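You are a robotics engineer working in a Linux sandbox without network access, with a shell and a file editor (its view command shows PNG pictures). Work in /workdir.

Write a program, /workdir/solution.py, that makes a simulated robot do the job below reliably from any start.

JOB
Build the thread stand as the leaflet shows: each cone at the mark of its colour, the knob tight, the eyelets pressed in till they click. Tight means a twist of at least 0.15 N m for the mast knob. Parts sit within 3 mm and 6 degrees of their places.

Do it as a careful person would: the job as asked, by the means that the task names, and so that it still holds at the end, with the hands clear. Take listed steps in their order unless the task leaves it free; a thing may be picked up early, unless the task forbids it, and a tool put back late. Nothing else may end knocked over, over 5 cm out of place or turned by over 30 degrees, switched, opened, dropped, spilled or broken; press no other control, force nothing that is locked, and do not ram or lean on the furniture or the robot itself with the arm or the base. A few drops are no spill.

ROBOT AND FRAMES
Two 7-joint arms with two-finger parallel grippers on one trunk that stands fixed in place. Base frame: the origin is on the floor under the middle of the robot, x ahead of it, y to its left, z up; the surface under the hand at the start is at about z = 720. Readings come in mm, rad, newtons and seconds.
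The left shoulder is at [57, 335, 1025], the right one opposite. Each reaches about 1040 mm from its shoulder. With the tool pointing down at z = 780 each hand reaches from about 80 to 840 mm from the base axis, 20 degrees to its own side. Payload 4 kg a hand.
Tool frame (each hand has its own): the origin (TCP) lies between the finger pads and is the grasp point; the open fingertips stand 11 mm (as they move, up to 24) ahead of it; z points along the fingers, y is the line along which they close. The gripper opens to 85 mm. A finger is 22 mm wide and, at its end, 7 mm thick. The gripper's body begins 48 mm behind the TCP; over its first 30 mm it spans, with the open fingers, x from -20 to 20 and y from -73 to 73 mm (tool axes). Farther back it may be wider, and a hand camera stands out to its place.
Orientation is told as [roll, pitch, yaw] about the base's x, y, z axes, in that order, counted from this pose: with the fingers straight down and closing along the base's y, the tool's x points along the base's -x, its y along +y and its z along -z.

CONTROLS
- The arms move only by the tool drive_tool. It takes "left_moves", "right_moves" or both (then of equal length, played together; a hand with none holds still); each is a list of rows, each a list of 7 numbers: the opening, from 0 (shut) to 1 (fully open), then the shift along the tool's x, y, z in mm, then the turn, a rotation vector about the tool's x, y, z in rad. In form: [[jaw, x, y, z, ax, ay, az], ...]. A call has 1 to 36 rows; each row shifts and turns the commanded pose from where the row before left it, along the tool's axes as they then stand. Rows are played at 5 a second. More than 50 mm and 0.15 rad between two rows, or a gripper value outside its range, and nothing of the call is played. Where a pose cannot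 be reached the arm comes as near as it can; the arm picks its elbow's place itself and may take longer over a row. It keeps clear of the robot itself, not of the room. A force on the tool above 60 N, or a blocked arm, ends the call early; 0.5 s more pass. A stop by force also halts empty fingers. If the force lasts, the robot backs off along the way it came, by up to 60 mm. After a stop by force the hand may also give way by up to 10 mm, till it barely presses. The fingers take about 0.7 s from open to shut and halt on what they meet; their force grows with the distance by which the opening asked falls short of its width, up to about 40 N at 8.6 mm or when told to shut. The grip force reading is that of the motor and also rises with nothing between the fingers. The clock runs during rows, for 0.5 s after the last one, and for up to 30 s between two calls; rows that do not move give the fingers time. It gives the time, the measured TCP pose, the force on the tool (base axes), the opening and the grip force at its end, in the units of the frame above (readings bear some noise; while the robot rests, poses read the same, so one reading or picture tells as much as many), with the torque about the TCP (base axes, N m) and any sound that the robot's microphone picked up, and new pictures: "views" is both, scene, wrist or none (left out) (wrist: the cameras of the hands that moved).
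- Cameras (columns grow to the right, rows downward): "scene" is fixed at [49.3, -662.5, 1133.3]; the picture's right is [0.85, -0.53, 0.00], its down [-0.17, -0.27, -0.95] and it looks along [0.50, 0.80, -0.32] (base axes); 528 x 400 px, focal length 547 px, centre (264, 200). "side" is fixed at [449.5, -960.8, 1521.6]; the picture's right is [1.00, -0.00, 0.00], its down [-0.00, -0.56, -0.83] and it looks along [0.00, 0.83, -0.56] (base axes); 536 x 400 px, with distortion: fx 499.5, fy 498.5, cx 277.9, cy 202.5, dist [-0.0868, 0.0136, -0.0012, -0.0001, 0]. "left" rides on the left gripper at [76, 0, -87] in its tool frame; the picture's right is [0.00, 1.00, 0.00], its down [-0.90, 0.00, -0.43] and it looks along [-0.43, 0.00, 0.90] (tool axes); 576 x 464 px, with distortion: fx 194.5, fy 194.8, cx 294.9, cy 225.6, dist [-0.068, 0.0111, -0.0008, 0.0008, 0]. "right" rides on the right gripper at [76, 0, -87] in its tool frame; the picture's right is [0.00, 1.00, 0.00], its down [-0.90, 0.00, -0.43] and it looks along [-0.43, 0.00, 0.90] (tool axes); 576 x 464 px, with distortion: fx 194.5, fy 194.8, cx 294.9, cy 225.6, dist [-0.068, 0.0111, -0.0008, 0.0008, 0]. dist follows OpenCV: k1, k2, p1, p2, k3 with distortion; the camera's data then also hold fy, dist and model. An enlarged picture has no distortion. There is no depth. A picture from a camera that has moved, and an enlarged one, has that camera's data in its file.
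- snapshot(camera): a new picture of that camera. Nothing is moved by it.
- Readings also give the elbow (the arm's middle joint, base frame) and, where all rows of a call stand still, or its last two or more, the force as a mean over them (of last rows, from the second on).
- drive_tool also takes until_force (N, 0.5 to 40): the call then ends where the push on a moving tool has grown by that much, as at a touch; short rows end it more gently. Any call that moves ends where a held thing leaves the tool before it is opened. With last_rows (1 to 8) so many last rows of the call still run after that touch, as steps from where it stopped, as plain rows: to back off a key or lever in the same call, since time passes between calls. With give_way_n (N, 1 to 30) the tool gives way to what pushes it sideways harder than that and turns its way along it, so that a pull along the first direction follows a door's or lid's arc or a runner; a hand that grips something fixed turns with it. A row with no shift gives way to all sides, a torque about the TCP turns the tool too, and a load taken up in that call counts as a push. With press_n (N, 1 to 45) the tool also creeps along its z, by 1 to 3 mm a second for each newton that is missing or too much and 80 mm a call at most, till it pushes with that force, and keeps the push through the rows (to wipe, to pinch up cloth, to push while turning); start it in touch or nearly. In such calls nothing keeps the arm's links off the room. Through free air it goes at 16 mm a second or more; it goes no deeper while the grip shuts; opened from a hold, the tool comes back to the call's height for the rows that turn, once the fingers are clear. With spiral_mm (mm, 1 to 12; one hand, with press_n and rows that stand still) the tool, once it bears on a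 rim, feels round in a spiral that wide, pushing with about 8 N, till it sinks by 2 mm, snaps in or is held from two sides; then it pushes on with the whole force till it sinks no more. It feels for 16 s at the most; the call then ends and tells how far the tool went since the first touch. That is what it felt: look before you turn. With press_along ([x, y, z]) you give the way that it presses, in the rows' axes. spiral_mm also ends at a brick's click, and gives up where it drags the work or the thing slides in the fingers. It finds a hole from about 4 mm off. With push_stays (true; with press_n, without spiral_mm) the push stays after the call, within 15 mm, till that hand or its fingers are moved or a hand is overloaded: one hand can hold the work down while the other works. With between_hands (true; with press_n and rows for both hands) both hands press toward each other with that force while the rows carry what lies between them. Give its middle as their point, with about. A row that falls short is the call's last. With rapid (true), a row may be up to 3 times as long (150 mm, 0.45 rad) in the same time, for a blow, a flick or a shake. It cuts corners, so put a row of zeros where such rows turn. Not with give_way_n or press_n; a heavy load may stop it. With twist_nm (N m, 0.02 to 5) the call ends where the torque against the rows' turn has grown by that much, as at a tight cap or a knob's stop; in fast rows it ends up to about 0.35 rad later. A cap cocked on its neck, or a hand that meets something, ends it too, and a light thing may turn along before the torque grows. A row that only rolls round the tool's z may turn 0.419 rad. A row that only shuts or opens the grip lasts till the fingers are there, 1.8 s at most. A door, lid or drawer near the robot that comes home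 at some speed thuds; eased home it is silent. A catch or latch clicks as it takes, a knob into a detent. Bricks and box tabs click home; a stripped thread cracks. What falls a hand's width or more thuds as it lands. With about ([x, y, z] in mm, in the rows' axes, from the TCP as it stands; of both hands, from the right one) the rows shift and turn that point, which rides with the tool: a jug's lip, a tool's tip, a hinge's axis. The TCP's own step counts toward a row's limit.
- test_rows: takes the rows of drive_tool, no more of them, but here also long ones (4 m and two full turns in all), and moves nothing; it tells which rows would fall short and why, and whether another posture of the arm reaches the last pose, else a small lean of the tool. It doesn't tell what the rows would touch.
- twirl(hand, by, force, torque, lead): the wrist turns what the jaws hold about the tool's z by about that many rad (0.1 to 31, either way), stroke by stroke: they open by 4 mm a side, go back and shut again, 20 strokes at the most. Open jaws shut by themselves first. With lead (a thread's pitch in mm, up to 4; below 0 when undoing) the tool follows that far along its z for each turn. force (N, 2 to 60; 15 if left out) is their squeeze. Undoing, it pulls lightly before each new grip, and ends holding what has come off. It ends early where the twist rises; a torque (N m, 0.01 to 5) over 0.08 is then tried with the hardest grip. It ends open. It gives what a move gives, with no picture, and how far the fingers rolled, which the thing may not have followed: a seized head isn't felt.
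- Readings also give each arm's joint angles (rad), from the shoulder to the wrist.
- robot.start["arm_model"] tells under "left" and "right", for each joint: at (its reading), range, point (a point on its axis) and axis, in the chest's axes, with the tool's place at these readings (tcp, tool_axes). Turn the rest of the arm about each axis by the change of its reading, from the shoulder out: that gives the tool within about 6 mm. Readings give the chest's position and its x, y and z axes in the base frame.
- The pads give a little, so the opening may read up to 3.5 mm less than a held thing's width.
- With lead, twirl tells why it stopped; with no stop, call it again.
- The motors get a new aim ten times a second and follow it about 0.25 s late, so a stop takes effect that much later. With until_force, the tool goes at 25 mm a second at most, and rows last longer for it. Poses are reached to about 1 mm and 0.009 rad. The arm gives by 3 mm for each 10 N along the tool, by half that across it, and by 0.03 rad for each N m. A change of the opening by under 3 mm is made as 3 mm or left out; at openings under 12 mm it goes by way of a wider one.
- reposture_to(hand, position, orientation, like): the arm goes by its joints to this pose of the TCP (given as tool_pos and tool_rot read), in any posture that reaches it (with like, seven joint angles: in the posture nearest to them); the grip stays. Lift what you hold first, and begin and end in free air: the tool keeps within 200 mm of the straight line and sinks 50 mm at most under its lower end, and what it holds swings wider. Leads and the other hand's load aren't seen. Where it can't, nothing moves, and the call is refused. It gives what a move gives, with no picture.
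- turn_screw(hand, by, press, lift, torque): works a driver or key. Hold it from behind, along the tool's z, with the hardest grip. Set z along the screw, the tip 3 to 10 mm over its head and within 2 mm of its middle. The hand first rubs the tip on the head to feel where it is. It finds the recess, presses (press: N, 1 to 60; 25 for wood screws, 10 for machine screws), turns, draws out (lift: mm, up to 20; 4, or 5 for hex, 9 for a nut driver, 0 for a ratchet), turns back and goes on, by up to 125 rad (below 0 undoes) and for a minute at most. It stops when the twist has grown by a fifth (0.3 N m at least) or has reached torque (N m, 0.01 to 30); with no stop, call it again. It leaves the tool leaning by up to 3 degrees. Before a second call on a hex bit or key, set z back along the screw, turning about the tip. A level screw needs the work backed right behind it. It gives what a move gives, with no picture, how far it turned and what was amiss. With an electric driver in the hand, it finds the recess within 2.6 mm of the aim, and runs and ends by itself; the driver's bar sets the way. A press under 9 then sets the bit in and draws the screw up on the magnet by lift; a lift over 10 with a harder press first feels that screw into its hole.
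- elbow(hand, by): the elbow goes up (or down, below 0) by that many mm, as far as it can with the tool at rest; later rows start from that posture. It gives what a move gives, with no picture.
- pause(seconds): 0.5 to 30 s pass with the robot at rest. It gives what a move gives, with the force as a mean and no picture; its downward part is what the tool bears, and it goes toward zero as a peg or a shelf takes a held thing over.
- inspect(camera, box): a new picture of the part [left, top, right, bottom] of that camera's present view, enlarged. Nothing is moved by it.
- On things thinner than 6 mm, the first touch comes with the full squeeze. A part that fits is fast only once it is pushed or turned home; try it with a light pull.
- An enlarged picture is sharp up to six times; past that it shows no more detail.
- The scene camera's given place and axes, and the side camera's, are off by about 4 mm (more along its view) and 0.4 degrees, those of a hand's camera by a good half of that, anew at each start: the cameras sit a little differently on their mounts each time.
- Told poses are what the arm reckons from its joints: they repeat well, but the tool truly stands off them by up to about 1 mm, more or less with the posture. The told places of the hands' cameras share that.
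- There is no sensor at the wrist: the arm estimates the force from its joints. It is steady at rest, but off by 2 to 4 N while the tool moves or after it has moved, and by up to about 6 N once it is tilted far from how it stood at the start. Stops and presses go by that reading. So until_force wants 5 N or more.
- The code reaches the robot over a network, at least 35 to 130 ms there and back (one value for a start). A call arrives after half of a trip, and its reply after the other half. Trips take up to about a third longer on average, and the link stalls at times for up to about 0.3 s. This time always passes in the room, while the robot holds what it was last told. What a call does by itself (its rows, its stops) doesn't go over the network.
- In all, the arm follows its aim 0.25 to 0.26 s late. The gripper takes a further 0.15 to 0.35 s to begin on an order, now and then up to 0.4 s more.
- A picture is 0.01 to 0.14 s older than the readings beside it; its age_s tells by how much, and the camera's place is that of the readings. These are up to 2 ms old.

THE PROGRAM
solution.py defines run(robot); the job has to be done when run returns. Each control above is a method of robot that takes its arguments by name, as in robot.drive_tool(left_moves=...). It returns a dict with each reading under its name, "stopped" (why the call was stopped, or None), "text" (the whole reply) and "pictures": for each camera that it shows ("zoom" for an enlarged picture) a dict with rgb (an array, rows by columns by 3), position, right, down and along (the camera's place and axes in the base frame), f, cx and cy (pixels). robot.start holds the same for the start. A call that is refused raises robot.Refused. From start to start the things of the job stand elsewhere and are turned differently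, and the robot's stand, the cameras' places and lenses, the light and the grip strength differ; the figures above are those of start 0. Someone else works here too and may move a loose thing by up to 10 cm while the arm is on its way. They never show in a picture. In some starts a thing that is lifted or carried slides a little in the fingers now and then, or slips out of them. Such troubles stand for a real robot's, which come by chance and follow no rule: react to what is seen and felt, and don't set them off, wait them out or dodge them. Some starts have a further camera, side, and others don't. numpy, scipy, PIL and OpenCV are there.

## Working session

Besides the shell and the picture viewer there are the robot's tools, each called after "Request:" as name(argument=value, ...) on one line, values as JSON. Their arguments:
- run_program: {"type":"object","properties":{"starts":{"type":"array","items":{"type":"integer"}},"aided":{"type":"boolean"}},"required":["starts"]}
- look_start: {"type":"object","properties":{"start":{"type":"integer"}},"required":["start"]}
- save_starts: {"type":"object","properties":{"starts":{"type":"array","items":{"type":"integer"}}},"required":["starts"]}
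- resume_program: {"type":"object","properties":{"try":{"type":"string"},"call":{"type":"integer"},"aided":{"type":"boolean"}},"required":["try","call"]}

Start 0 reads:
time_s: 0.0
left_tool_pos: [477.8, 259.8, 1033.3]
left_tool_rot: [0.0, -0.002, 0.002]
left_force: [0.0, 0.0, 0.0]
left_ft_torque: [0.0, 0.0, 0.0]
left_width: 85.2
left_gripper_force: 0.0
left_joint angles: [-0.532, 0.496, -1.091, 1.531, 0.445, 1.384, 2.55]
left_elbow: [223.1, 437.0, 1398.0]
right_tool_pos: [523.6, -148.2, 1010.7]
right_tool_rot: [0.001, -0.002, 0.002]
right_force: [0.0, 0.0, 0.0]
right_ft_torque: [0.0, 0.0, 0.0]
right_width: 85.2
right_gripper_force: 0.1
right_joint angles: [-0.033, 0.572, -0.707, 1.33, 0.367, 1.367, 2.477]
right_elbow: [284.1, -343.9, 1381.0]
chest position: [0.2, -0.1, 1024.6]
chest axes: [[1.0, 0.0004, 0.0], [-0.0004, 1.0, 0.0], [0.0, 0.0, 1.0]]
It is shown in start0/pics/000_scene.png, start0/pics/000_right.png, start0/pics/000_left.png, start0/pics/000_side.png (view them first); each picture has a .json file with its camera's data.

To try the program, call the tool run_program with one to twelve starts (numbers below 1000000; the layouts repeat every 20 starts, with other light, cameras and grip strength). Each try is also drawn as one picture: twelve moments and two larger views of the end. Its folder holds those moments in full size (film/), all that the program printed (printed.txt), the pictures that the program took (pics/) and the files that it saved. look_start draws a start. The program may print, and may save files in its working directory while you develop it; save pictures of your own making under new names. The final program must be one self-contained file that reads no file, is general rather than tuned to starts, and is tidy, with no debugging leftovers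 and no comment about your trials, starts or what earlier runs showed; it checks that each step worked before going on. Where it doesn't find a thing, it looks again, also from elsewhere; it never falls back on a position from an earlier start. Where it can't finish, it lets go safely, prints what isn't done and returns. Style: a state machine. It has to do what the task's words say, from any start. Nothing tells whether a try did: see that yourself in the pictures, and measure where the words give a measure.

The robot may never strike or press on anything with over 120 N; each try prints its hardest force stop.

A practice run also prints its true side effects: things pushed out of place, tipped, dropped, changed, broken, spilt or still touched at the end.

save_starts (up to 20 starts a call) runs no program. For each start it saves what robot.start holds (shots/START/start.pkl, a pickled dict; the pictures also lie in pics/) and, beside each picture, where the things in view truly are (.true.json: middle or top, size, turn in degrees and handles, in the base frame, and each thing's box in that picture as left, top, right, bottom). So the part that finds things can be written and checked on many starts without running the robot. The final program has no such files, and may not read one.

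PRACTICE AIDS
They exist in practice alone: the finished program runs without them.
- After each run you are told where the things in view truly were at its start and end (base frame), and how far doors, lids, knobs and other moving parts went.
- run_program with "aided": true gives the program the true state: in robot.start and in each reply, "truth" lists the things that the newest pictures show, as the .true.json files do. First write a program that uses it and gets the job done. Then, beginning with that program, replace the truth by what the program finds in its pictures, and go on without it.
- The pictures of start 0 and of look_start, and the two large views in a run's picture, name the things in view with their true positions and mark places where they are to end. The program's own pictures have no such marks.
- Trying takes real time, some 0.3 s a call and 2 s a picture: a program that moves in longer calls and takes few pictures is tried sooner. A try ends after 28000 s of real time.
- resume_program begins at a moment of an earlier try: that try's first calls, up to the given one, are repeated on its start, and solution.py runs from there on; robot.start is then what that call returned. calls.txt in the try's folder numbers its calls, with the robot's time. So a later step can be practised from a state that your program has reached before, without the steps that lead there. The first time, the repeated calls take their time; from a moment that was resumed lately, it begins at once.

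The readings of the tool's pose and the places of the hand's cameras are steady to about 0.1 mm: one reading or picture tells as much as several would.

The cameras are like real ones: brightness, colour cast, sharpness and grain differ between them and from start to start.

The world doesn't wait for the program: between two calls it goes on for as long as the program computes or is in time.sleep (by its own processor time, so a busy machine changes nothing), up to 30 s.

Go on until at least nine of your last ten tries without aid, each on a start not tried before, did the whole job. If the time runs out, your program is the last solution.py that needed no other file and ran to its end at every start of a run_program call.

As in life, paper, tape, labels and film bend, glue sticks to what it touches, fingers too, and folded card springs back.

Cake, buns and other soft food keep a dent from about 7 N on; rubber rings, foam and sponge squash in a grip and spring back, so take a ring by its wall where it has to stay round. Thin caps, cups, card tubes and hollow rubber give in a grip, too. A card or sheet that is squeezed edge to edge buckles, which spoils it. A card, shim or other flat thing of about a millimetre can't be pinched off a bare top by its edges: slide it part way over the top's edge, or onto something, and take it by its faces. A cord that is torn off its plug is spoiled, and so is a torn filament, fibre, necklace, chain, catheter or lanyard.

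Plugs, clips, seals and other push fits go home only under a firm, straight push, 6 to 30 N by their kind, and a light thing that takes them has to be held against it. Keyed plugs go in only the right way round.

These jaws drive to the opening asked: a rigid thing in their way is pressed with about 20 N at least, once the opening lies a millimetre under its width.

```bash
cd /workdir; ls -laR . | head -50; cat start0/pics/*.json; nproc; free -g; python3 -c "import cv2, scipy, numpy; print(cv2.__version__, scipy.__version__, numpy.__version__)"; pip list 2>/dev/null
```

```text
.:
total 16
drwxr-xr-x  4 agent agent 4096 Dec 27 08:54 .
drwxr-xr-x 22 root  root  4096 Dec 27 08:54 ..
drwxr-xr-x  2 agent agent 4096 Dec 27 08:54 pics
drwxr-xr-x  3 agent agent 4096 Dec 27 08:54 start0

./pics:
total 8
drwxr-xr-x 2 agent agent 4096 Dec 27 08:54 .
drwxr-xr-x 4 agent agent 4096 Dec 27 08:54 ..

./start0:
total 12
drwxr-xr-x 3 agent agent 4096 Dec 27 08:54 .
drwxr-xr-x 4 agent agent 4096 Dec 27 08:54 ..
drwxr-xr-x 2 agent agent 4096 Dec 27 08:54 pics

./start0/pics:
total 1452
drwxr-xr-x 2 agent agent   4096 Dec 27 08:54 .
drwxr-xr-x 3 agent agent   4096 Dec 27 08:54 ..
-rw-r--r-- 1 agent agent    271 Jan  1  1970 000_left.json
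-rw-r--r-- 1 agent agent 372280 Jan  1  1970 000_left.png
-rw-r--r-- 1 agent agent    272 Jan  1  1970 000_right.json
-rw-r--r-- 1 agent agent 436865 Jan  1  1970 000_right.png
-rw-r--r-- 1 agent agent    195 Jan  1  1970 000_scene.json
-rw-r--r-- 1 agent agent 334275 Jan  1  1970 000_scene.png
-rw-r--r-- 1 agent agent    274 Jan  1  1970 000_side.json
-rw-r--r-- 1 agent agent 314245 Jan  1  1970 000_side.png
{"position": [401.8, 260.0, 1119.1], "right": [-0.0028, 1.0, -0.0003], "down": [0.9019, 0.0027, 0.4319], "along": [0.4319, 0.0009, -0.902], "f": 194.5, "cx": 294.9, "cy": 225.6, "fy": 194.8, "dist": [-0.068, 0.0111, -0.0008, 0.0008, 0], "model": "radial", "age_s": 0.048}{"position": [447.1, -147.7, 1097.2], "right": [-0.0014, 1.0, 0.0013], "down": [0.9017, 0.0007, 0.4323], "along": [0.4323, 0.0018, -0.9017], "f": 194.5, "cx": 294.9, "cy": 225.6, "fy": 194.8, "dist": [-0.068, 0.0111, -0.0008, 0.0008, 0], "model": "radial", "age_s": 0.036}{"position": [49.3, -662.5, 1133.3], "right": [0.8476, -0.5306, 0.0], "down": [-0.1687, -0.2695, -0.9481], "along": [0.5031, 0.8036, -0.318], "f": 547.0, "cx": 264.0, "cy": 200.0, "age_s": 0.061}{"position": [449.5, -960.8, 1521.6], "right": [1.0, -0.0041, 0.0], "down": [-0.0023, -0.5614, -0.8275], "along": [0.0034, 0.8275, -0.5614], "f": 499.5, "cx": 277.9, "cy": 202.5, "fy": 498.5, "dist": [-0.0868, 0.0136, -0.0012, -0.0001, 0], "model": "radial", "age_s": 0.065}2
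               total        used        free      shared  buff/cache   available
Mem:               3           0           3           0           0           3
Swap:              0           0           0
4.12.0 1.16.1 2.3.5
```

View /workdir/start0/pics/000_scene.png

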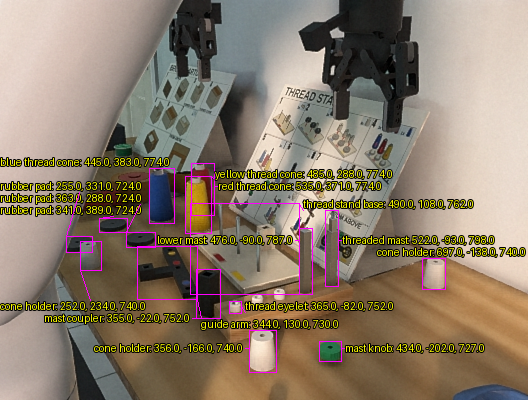

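View /workdir/start0/pics/000_right.png

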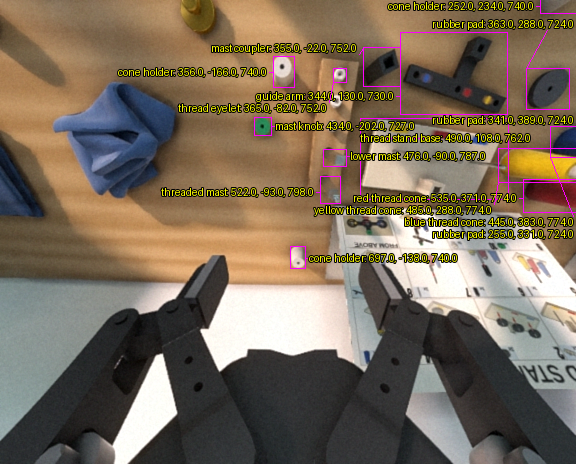

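View /workdir/start0/pics/000_left.png

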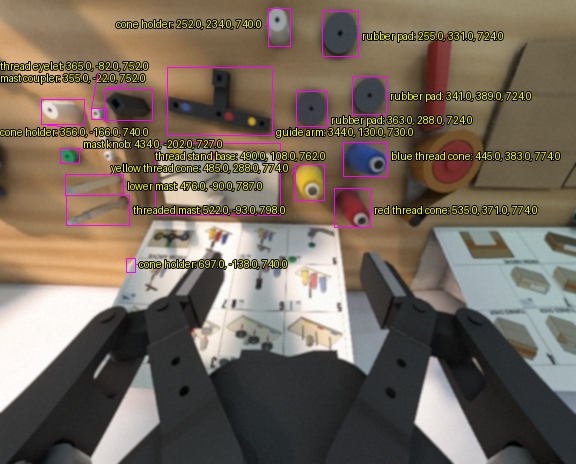

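View /workdir/start0/pics/000_side.png

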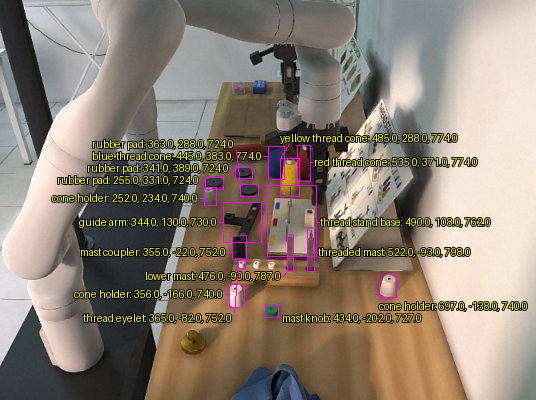

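Request:
save_starts(starts=[0,1,2,3,4,5,6,7,8,9,10,11,12,13,14,15,16,17,18,19])

```text
shots/0: start.pkl, pics/000_scene.true.json, pics/000_right.true.json, pics/000_left.true.json, pics/000_side.true.json
shots/1: start.pkl, pics/000_scene.true.json, pics/000_right.true.json, pics/000_left.true.json, pics/000_side.true.json
shots/2: start.pkl, pics/000_scene.true.json, pics/000_right.true.json, pics/000_left.true.json, pics/000_side.true.json
shots/3: start.pkl, pics/000_scene.true.json, pics/000_right.true.json, pics/000_left.true.json, pics/000_side.true.json
shots/4: start.pkl, pics/000_scene.true.json, pics/000_right.true.json, pics/000_left.true.json, pics/000_side.true.json
shots/5: start.pkl, pics/000_scene.true.json, pics/000_right.true.json, pics/000_left.true.json, pics/000_side.true.json
shots/6: start.pkl, pics/000_scene.true.json, pics/000_right.true.json, pics/000_left.true.json, pics/000_side.true.json
shots/7: start.pkl, pics/000_scene.true.json, pics/000_right.true.json, pics/000_left.true.json, pics/000_side.true.json
shots/8: start.pkl, pics/000_scene.true.json, pics/000_right.true.json, pics/000_left.true.json, pics/000_side.true.json
shots/9: start.pkl, pics/000_scene.true.json, pics/000_right.true.json, pics/000_left.true.json, pics/000_side.true.json
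shots/10: start.pkl, pics/000_scene.true.json, pics/000_right.true.json, pics/000_left.true.json, pics/000_side.true.json
shots/11: start.pkl, pics/000_scene.true.json, pics/000_right.true.json, pics/000_left.true.json, pics/000_side.true.json
shots/12: start.pkl, pics/000_scene.true.json, pics/000_right.true.json, pics/000_left.true.json, pics/000_side.true.json
shots/13: start.pkl, pics/000_scene.true.json, pics/000_right.true.json, pics/000_left.true.json, pics/000_side.true.json
shots/14: start.pkl, pics/000_scene.true.json, pics/000_right.true.json, pics/000_left.true.json, pics/000_side.true.json
shots/15: start.pkl, pics/000_scene.true.json, pics/000_right.true.json, pics/000_left.true.json, pics/000_side.true.json
shots/16: start.pkl, pics/000_scene.true.json, pics/000_right.true.json, pics/000_left.true.json, pics/000_side.true.json
shots/17: start.pkl, pics/000_scene.true.json, pics/000_right.true.json, pics/000_left.true.json, pics/000_side.true.json
shots/18: start.pkl, pics/000_scene.true.json, pics/000_right.true.json, pics/000_left.true.json, pics/000_side.true.json
shots/19: start.pkl, pics/000_scene.true.json, pics/000_right.true.json, pics/000_left.true.json, pics/000_side.true.json
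```

```bash
cd /workdir; ls shots/0 shots/0/pics; cat shots/0/pics/000_scene.true.json; echo; python3 -c "
import pickle
d=pickle.load(open('shots/0/start.pkl','rb'))
for k,v in d.items():
    if k=='pictures':
        for c,p in v.items(): print(c,{a:(b.shape if a=='rgb' else b) for a,b in p.items()})
    else: print(k,v)
"
```

```text
shots/0:
pics
start.pkl

shots/0/pics:
000_left.json
000_left.png
000_left.true.json
000_right.json
000_right.png
000_right.true.json
000_scene.json
000_scene.png
000_scene.true.json
000_side.json
000_side.png
000_side.true.json
{"time_s": 0.0, "things": [{"name": "thread stand base", "centre": [490.0, 108.0, 762.0], "size": [240.0, 118.0, 84.0], "yaw": -95.0, "tilt": 0, "foot_top_z": [720.0, 804.0], "box": [190, 203, 299, 294]}, {"name": "rubber pad", "centre": [341.0, 389.0, 724.0], "size": [54.0, 54.0, 9.0], "yaw": 94.0, "tilt": 0, "foot_top_z": [720.0, 729.0], "box": [99, 218, 127, 232]}, {"name": "cone holder", "centre": [356.0, -166.0, 740.0], "size": [34.0, 34.0, 40.0], "yaw": -139.0, "tilt": 0, "foot_top_z": [720.0, 760.0], "box": [249, 330, 276, 372]}, {"name": "blue thread cone", "centre": [445.0, 383.0, 774.0], "size": [54.0, 54.0, 108.0], "yaw": -111.0, "tilt": 0, "foot_top_z": [720.0, 828.0], "box": [149, 168, 174, 223]}, {"name": "rubber pad", "centre": [363.0, 288.0, 724.0], "size": [54.0, 54.0, 9.0], "yaw": -96.0, "tilt": 0, "foot_top_z": [720.0, 729.0], "box": [126, 232, 155, 247]}, {"name": "cone holder", "centre": [252.0, 234.0, 740.0], "size": [34.0, 34.0, 40.0], "yaw": 179.0, "tilt": 0, "foot_top_z": [720.0, 760.0], "box": [80, 241, 101, 270]}, {"name": "red thread cone", "centre": [535.0, 371.0, 774.0], "size": [54.0, 54.0, 108.0], "yaw": -94.0, "tilt": 0, "foot_top_z": [720.0, 828.0], "box": [191, 163, 214, 215]},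 {"name": "rubber pad", "centre": [255.0, 331.0, 724.0], "size": [54.0, 54.0, 9.0], "yaw": 74.0, "tilt": 0, "foot_top_z": [720.0, 729.0], "box": [66, 236, 92, 252]}, {"name": "cone holder", "centre": [697.0, -138.0, 740.0], "size": [34.0, 34.0, 40.0], "yaw": -81.0, "tilt": 0, "foot_top_z": [720.0, 760.0], "box": [422, 258, 445, 289]}, {"name": "yellow thread cone", "centre": [485.0, 288.0, 774.0], "size": [54.0, 54.0, 108.0], "yaw": -107.0, "tilt": 0, "foot_top_z": [720.0, 828.0], "box": [185, 176, 211, 233]}, {"name": "lower mast", "centre": [476.0, -90.0, 787.0], "size": [12.0, 12.0, 120.0], "yaw": -94.0, "tilt": 0, "foot_top_z": [727.0, 847.0], "box": [299, 228, 312, 294]}, {"name": "mast coupler", "centre": [355.0, -22.0, 752.0], "size": [23.0, 23.0, 64.0], "yaw": 27.0, "tilt": 0, "foot_top_z": [720.0, 784.0], "box": [196, 269, 220, 318]}, {"name": "threaded mast", "centre": [522.0, -93.0, 798.0], "size": [12.0, 12.0, 142.0], "yaw": -94.0, "tilt": 0, "foot_top_z": [727.0, 868.0], "box": [325, 210, 338, 286]}, {"name": "guide arm", "centre": [344.0, 130.0, 730.0], "size": [184.0, 78.0, 20.0], "yaw": 78.0, "tilt": 0, "foot_top_z": [720.0, 740.0], "box": [137, 246, 197, 299]}, {"name": "mast knob", "centre": [434.0, -202.0, 727.0], "size": [28.0, 27.0, 15.0], "yaw": 111.0, "tilt": 0, "foot_top_z": [720.0, 735.0], "box": [319, 341, 341, 361]}, {"name": "thread eyelet", "centre": [365.0, -82.0, 752.0], "size": [16.0, 16.0, 19.0], "yaw": -94.0, "tilt": 0, "foot_top_z": [743.0, 762.0], "box": [229, 301, 241, 313]}]}
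stopped None
text time_s: 0.0
left_tool_pos: [477.8, 259.8, 1033.3]
left_tool_rot: [0.0, -0.002, 0.002]
left_force: [0.0, 0.0, 0.0]
left_ft_torque: [0.0, 0.0, 0.0]
left_width: 85.2
left_gripper_force: 0.0
left_joint angles: [-0.532, 0.496, -1.091, 1.531, 0.445, 1.384, 2.55]
left_elbow: [223.1, 437.0, 1398.0]
right_tool_pos: [523.6, -148.2, 1010.7]
right_tool_rot: [0.001, -0.002, 0.002]
right_force: [0.0, 0.0, 0.0]
right_ft_torque: [0.0, 0.0, 0.0]
right_width: 85.2
right_gripper_force: 0.1
right_joint angles: [-0.033, 0.572, -0.707, 1.33, 0.367, 1.367, 2.477]
right_elbow: [284.1, -343.9, 1381.0]
chest position: [0.2, -0.1, 1024.6]
chest axes: [[1.0, 0.0004, 0.0], [-0.0004, 1.0, 0.0], [0.0, 0.0, 1.0]]
time_s 0.0
left_tool_pos [477.8, 259.8, 1033.3]
left_tool_rot [0.0, -0.002, 0.002]
left_force [0.0, 0.0, 0.0]
left_ft_torque [0.0, 0.0, 0.0]
left_width 85.2
left_gripper_force 0.0
left_joint angles [-0.532, 0.496, -1.091, 1.531, 0.445, 1.384, 2.55]
left_elbow [223.1, 437.0, 1398.0]
right_tool_pos [523.6, -148.2, 1010.7]
right_tool_rot [0.001, -0.002, 0.002]
right_force [0.0, 0.0, 0.0]
right_ft_torque [0.0, 0.0, 0.0]
right_width 85.2
right_gripper_force 0.1
right_joint angles [-0.033, 0.572, -0.707, 1.33, 0.367, 1.367, 2.477]
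right_elbow [284.1, -343.9, 1381.0]
chest position [0.2, -0.1, 1024.6]
chest axes [[1.0, 0.0004, 0.0], [-0.0004, 1.0, 0.0], [0.0, 0.0, 1.0]]
scene {'position': array([  49.3, -662.5, 1133.3]), 'right': array([ 0.8476, -0.5306,  0.    ]), 'down': array([-0.1687, -0.2695, -0.9481]), 'along': array([ 0.5031,  0.8036, -0.318 ]), 'f': 547.0, 'cx': 264.0, 'cy': 200.0, 'age_s': 0.061, 'rgb': (400, 528, 3)}
right {'position': array([ 447.1, -147.7, 1097.2]), 'right': array([-0.0014,  1.    ,  0.0013]), 'down': array([9.017e-01, 7.000e-04, 4.323e-01]), 'along': array([ 0.4323,  0.0018, -0.9017]), 'f': 194.5, 'cx': 294.9, 'cy': 225.6, 'fy': 194.8, 'dist': array([-0.068 ,  0.0111, -0.0008,  0.0008,  0.    ]), 'model': 'radial', 'age_s': 0.036, 'rgb': (464, 576, 3)}
left {'position': array([ 401.8,  260. , 1119.1]), 'right': array([-2.8e-03,  1.0e+00, -3.0e-04]), 'down': array([0.9019, 0.0027, 0.4319]), 'along': array([ 4.319e-01,  9.000e-04, -9.020e-01]), 'f': 194.5, 'cx': 294.9, 'cy': 225.6, 'fy': 194.8, 'dist': array([-0.068 ,  0.0111, -0.0008,  0.0008,  0.    ]), 'model': 'radial', 'age_s': 0.048, 'rgb': (464, 576, 3)}
side {'position': array([ 449.5, -960.8, 1521.6]), 'right': array([ 1.    , -0.0041,  0.    ]), 'down': array([-0.0023, -0.5614, -0.8275]), 'along': array([ 0.0034,  0.8275, -0.5614]), 'f': 499.5, 'cx': 277.9, 'cy': 202.5, 'fy': 498.5, 'dist': array([-0.0868,  0.0136, -0.0012, -0.0001,  0.    ]), 'model': 'radial', 'age_s': 0.065, 'rgb': (400, 536, 3)}
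arm_model {'left': {'at': [-0.53302, 0.49515, -1.09048, 1.5303, 0.44488, 1.38474, 2.54905], 'range': [[-3.05433, 3.05433], [-2.19911, 2.19911], [-3.05433, 3.05433], [0.03491, 2.53073], [-3.05433, 3.05433], [-2.04204, 2.04204], [-3.05433, 3.05433]], 'point': [[60.0, 330.0, -128.4], [57.3, 334.6, 0.0], [140.1, 390.9, 185.1], [223.4, 436.6, 372.9], [390.9, 317.6, 337.3], [477.3, 259.5, 317.9], [477.5, 259.5, 150.4]], 'axis': [[0.0, 0.0, -1.0], [-0.5082, 0.8613, 0.0], [0.4092, 0.2414, 0.8799], [0.4373, 0.7945, -0.4213], [0.8168, -0.547, -0.1837], [0.5567, 0.8307, 0.0018], [0.0021, 0.0007, -1.0]], 'slides': [False, False, False, False, False, False, False], 'tcp': [477.9, 259.6, 8.4], 'tool_axes': [[-1.0, -0.0021, -0.0021], [-0.0021, 1.0, 0.0007], [0.0021, 0.0007, -1.0]]}, 'right': {'at': [-0.03334, 0.57194, -0.70633, 1.33029, 0.36652, 1.36659, 2.47697], 'range': [[-3.05433, 3.05433], [-2.19911, 2.19911], [-3.05433, 3.05433], [0.03491, 2.53073], [-3.05433, 3.05433], [-2.04204, 2.04204], [-3.05433, 3.05433]], 'point': [[60.0, -330.0, -128.4], [59.8, -335.4, 0.0], [173.4, -345.5, 176.9], [283.9, -344.4, 356.0], [441.3, -213.3, 316.6], [522.8, -149.1, 295.5], [523.1, -148.6, 128.0]], 'axis': [[0.0, 0.0, 1.0], [0.0333, 0.9994, 0.0], [-0.541, 0.018, -0.8408], [-0.52, 0.7785, 0.3513], [-0.7708, -0.605, 0.1997], [-0.6174, 0.7867, 0.0003], [-0.0023, -0.0022, 1.0]], 'slides': [False, False, False, False, False, False, False], 'tcp': [523.4, -148.3, -14.0], 'tool_axes': [[-1.0, -0.0009, -0.0023], [-0.0009, 1.0, 0.0022], [0.0023, 0.0022, -1.0]]}}
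```

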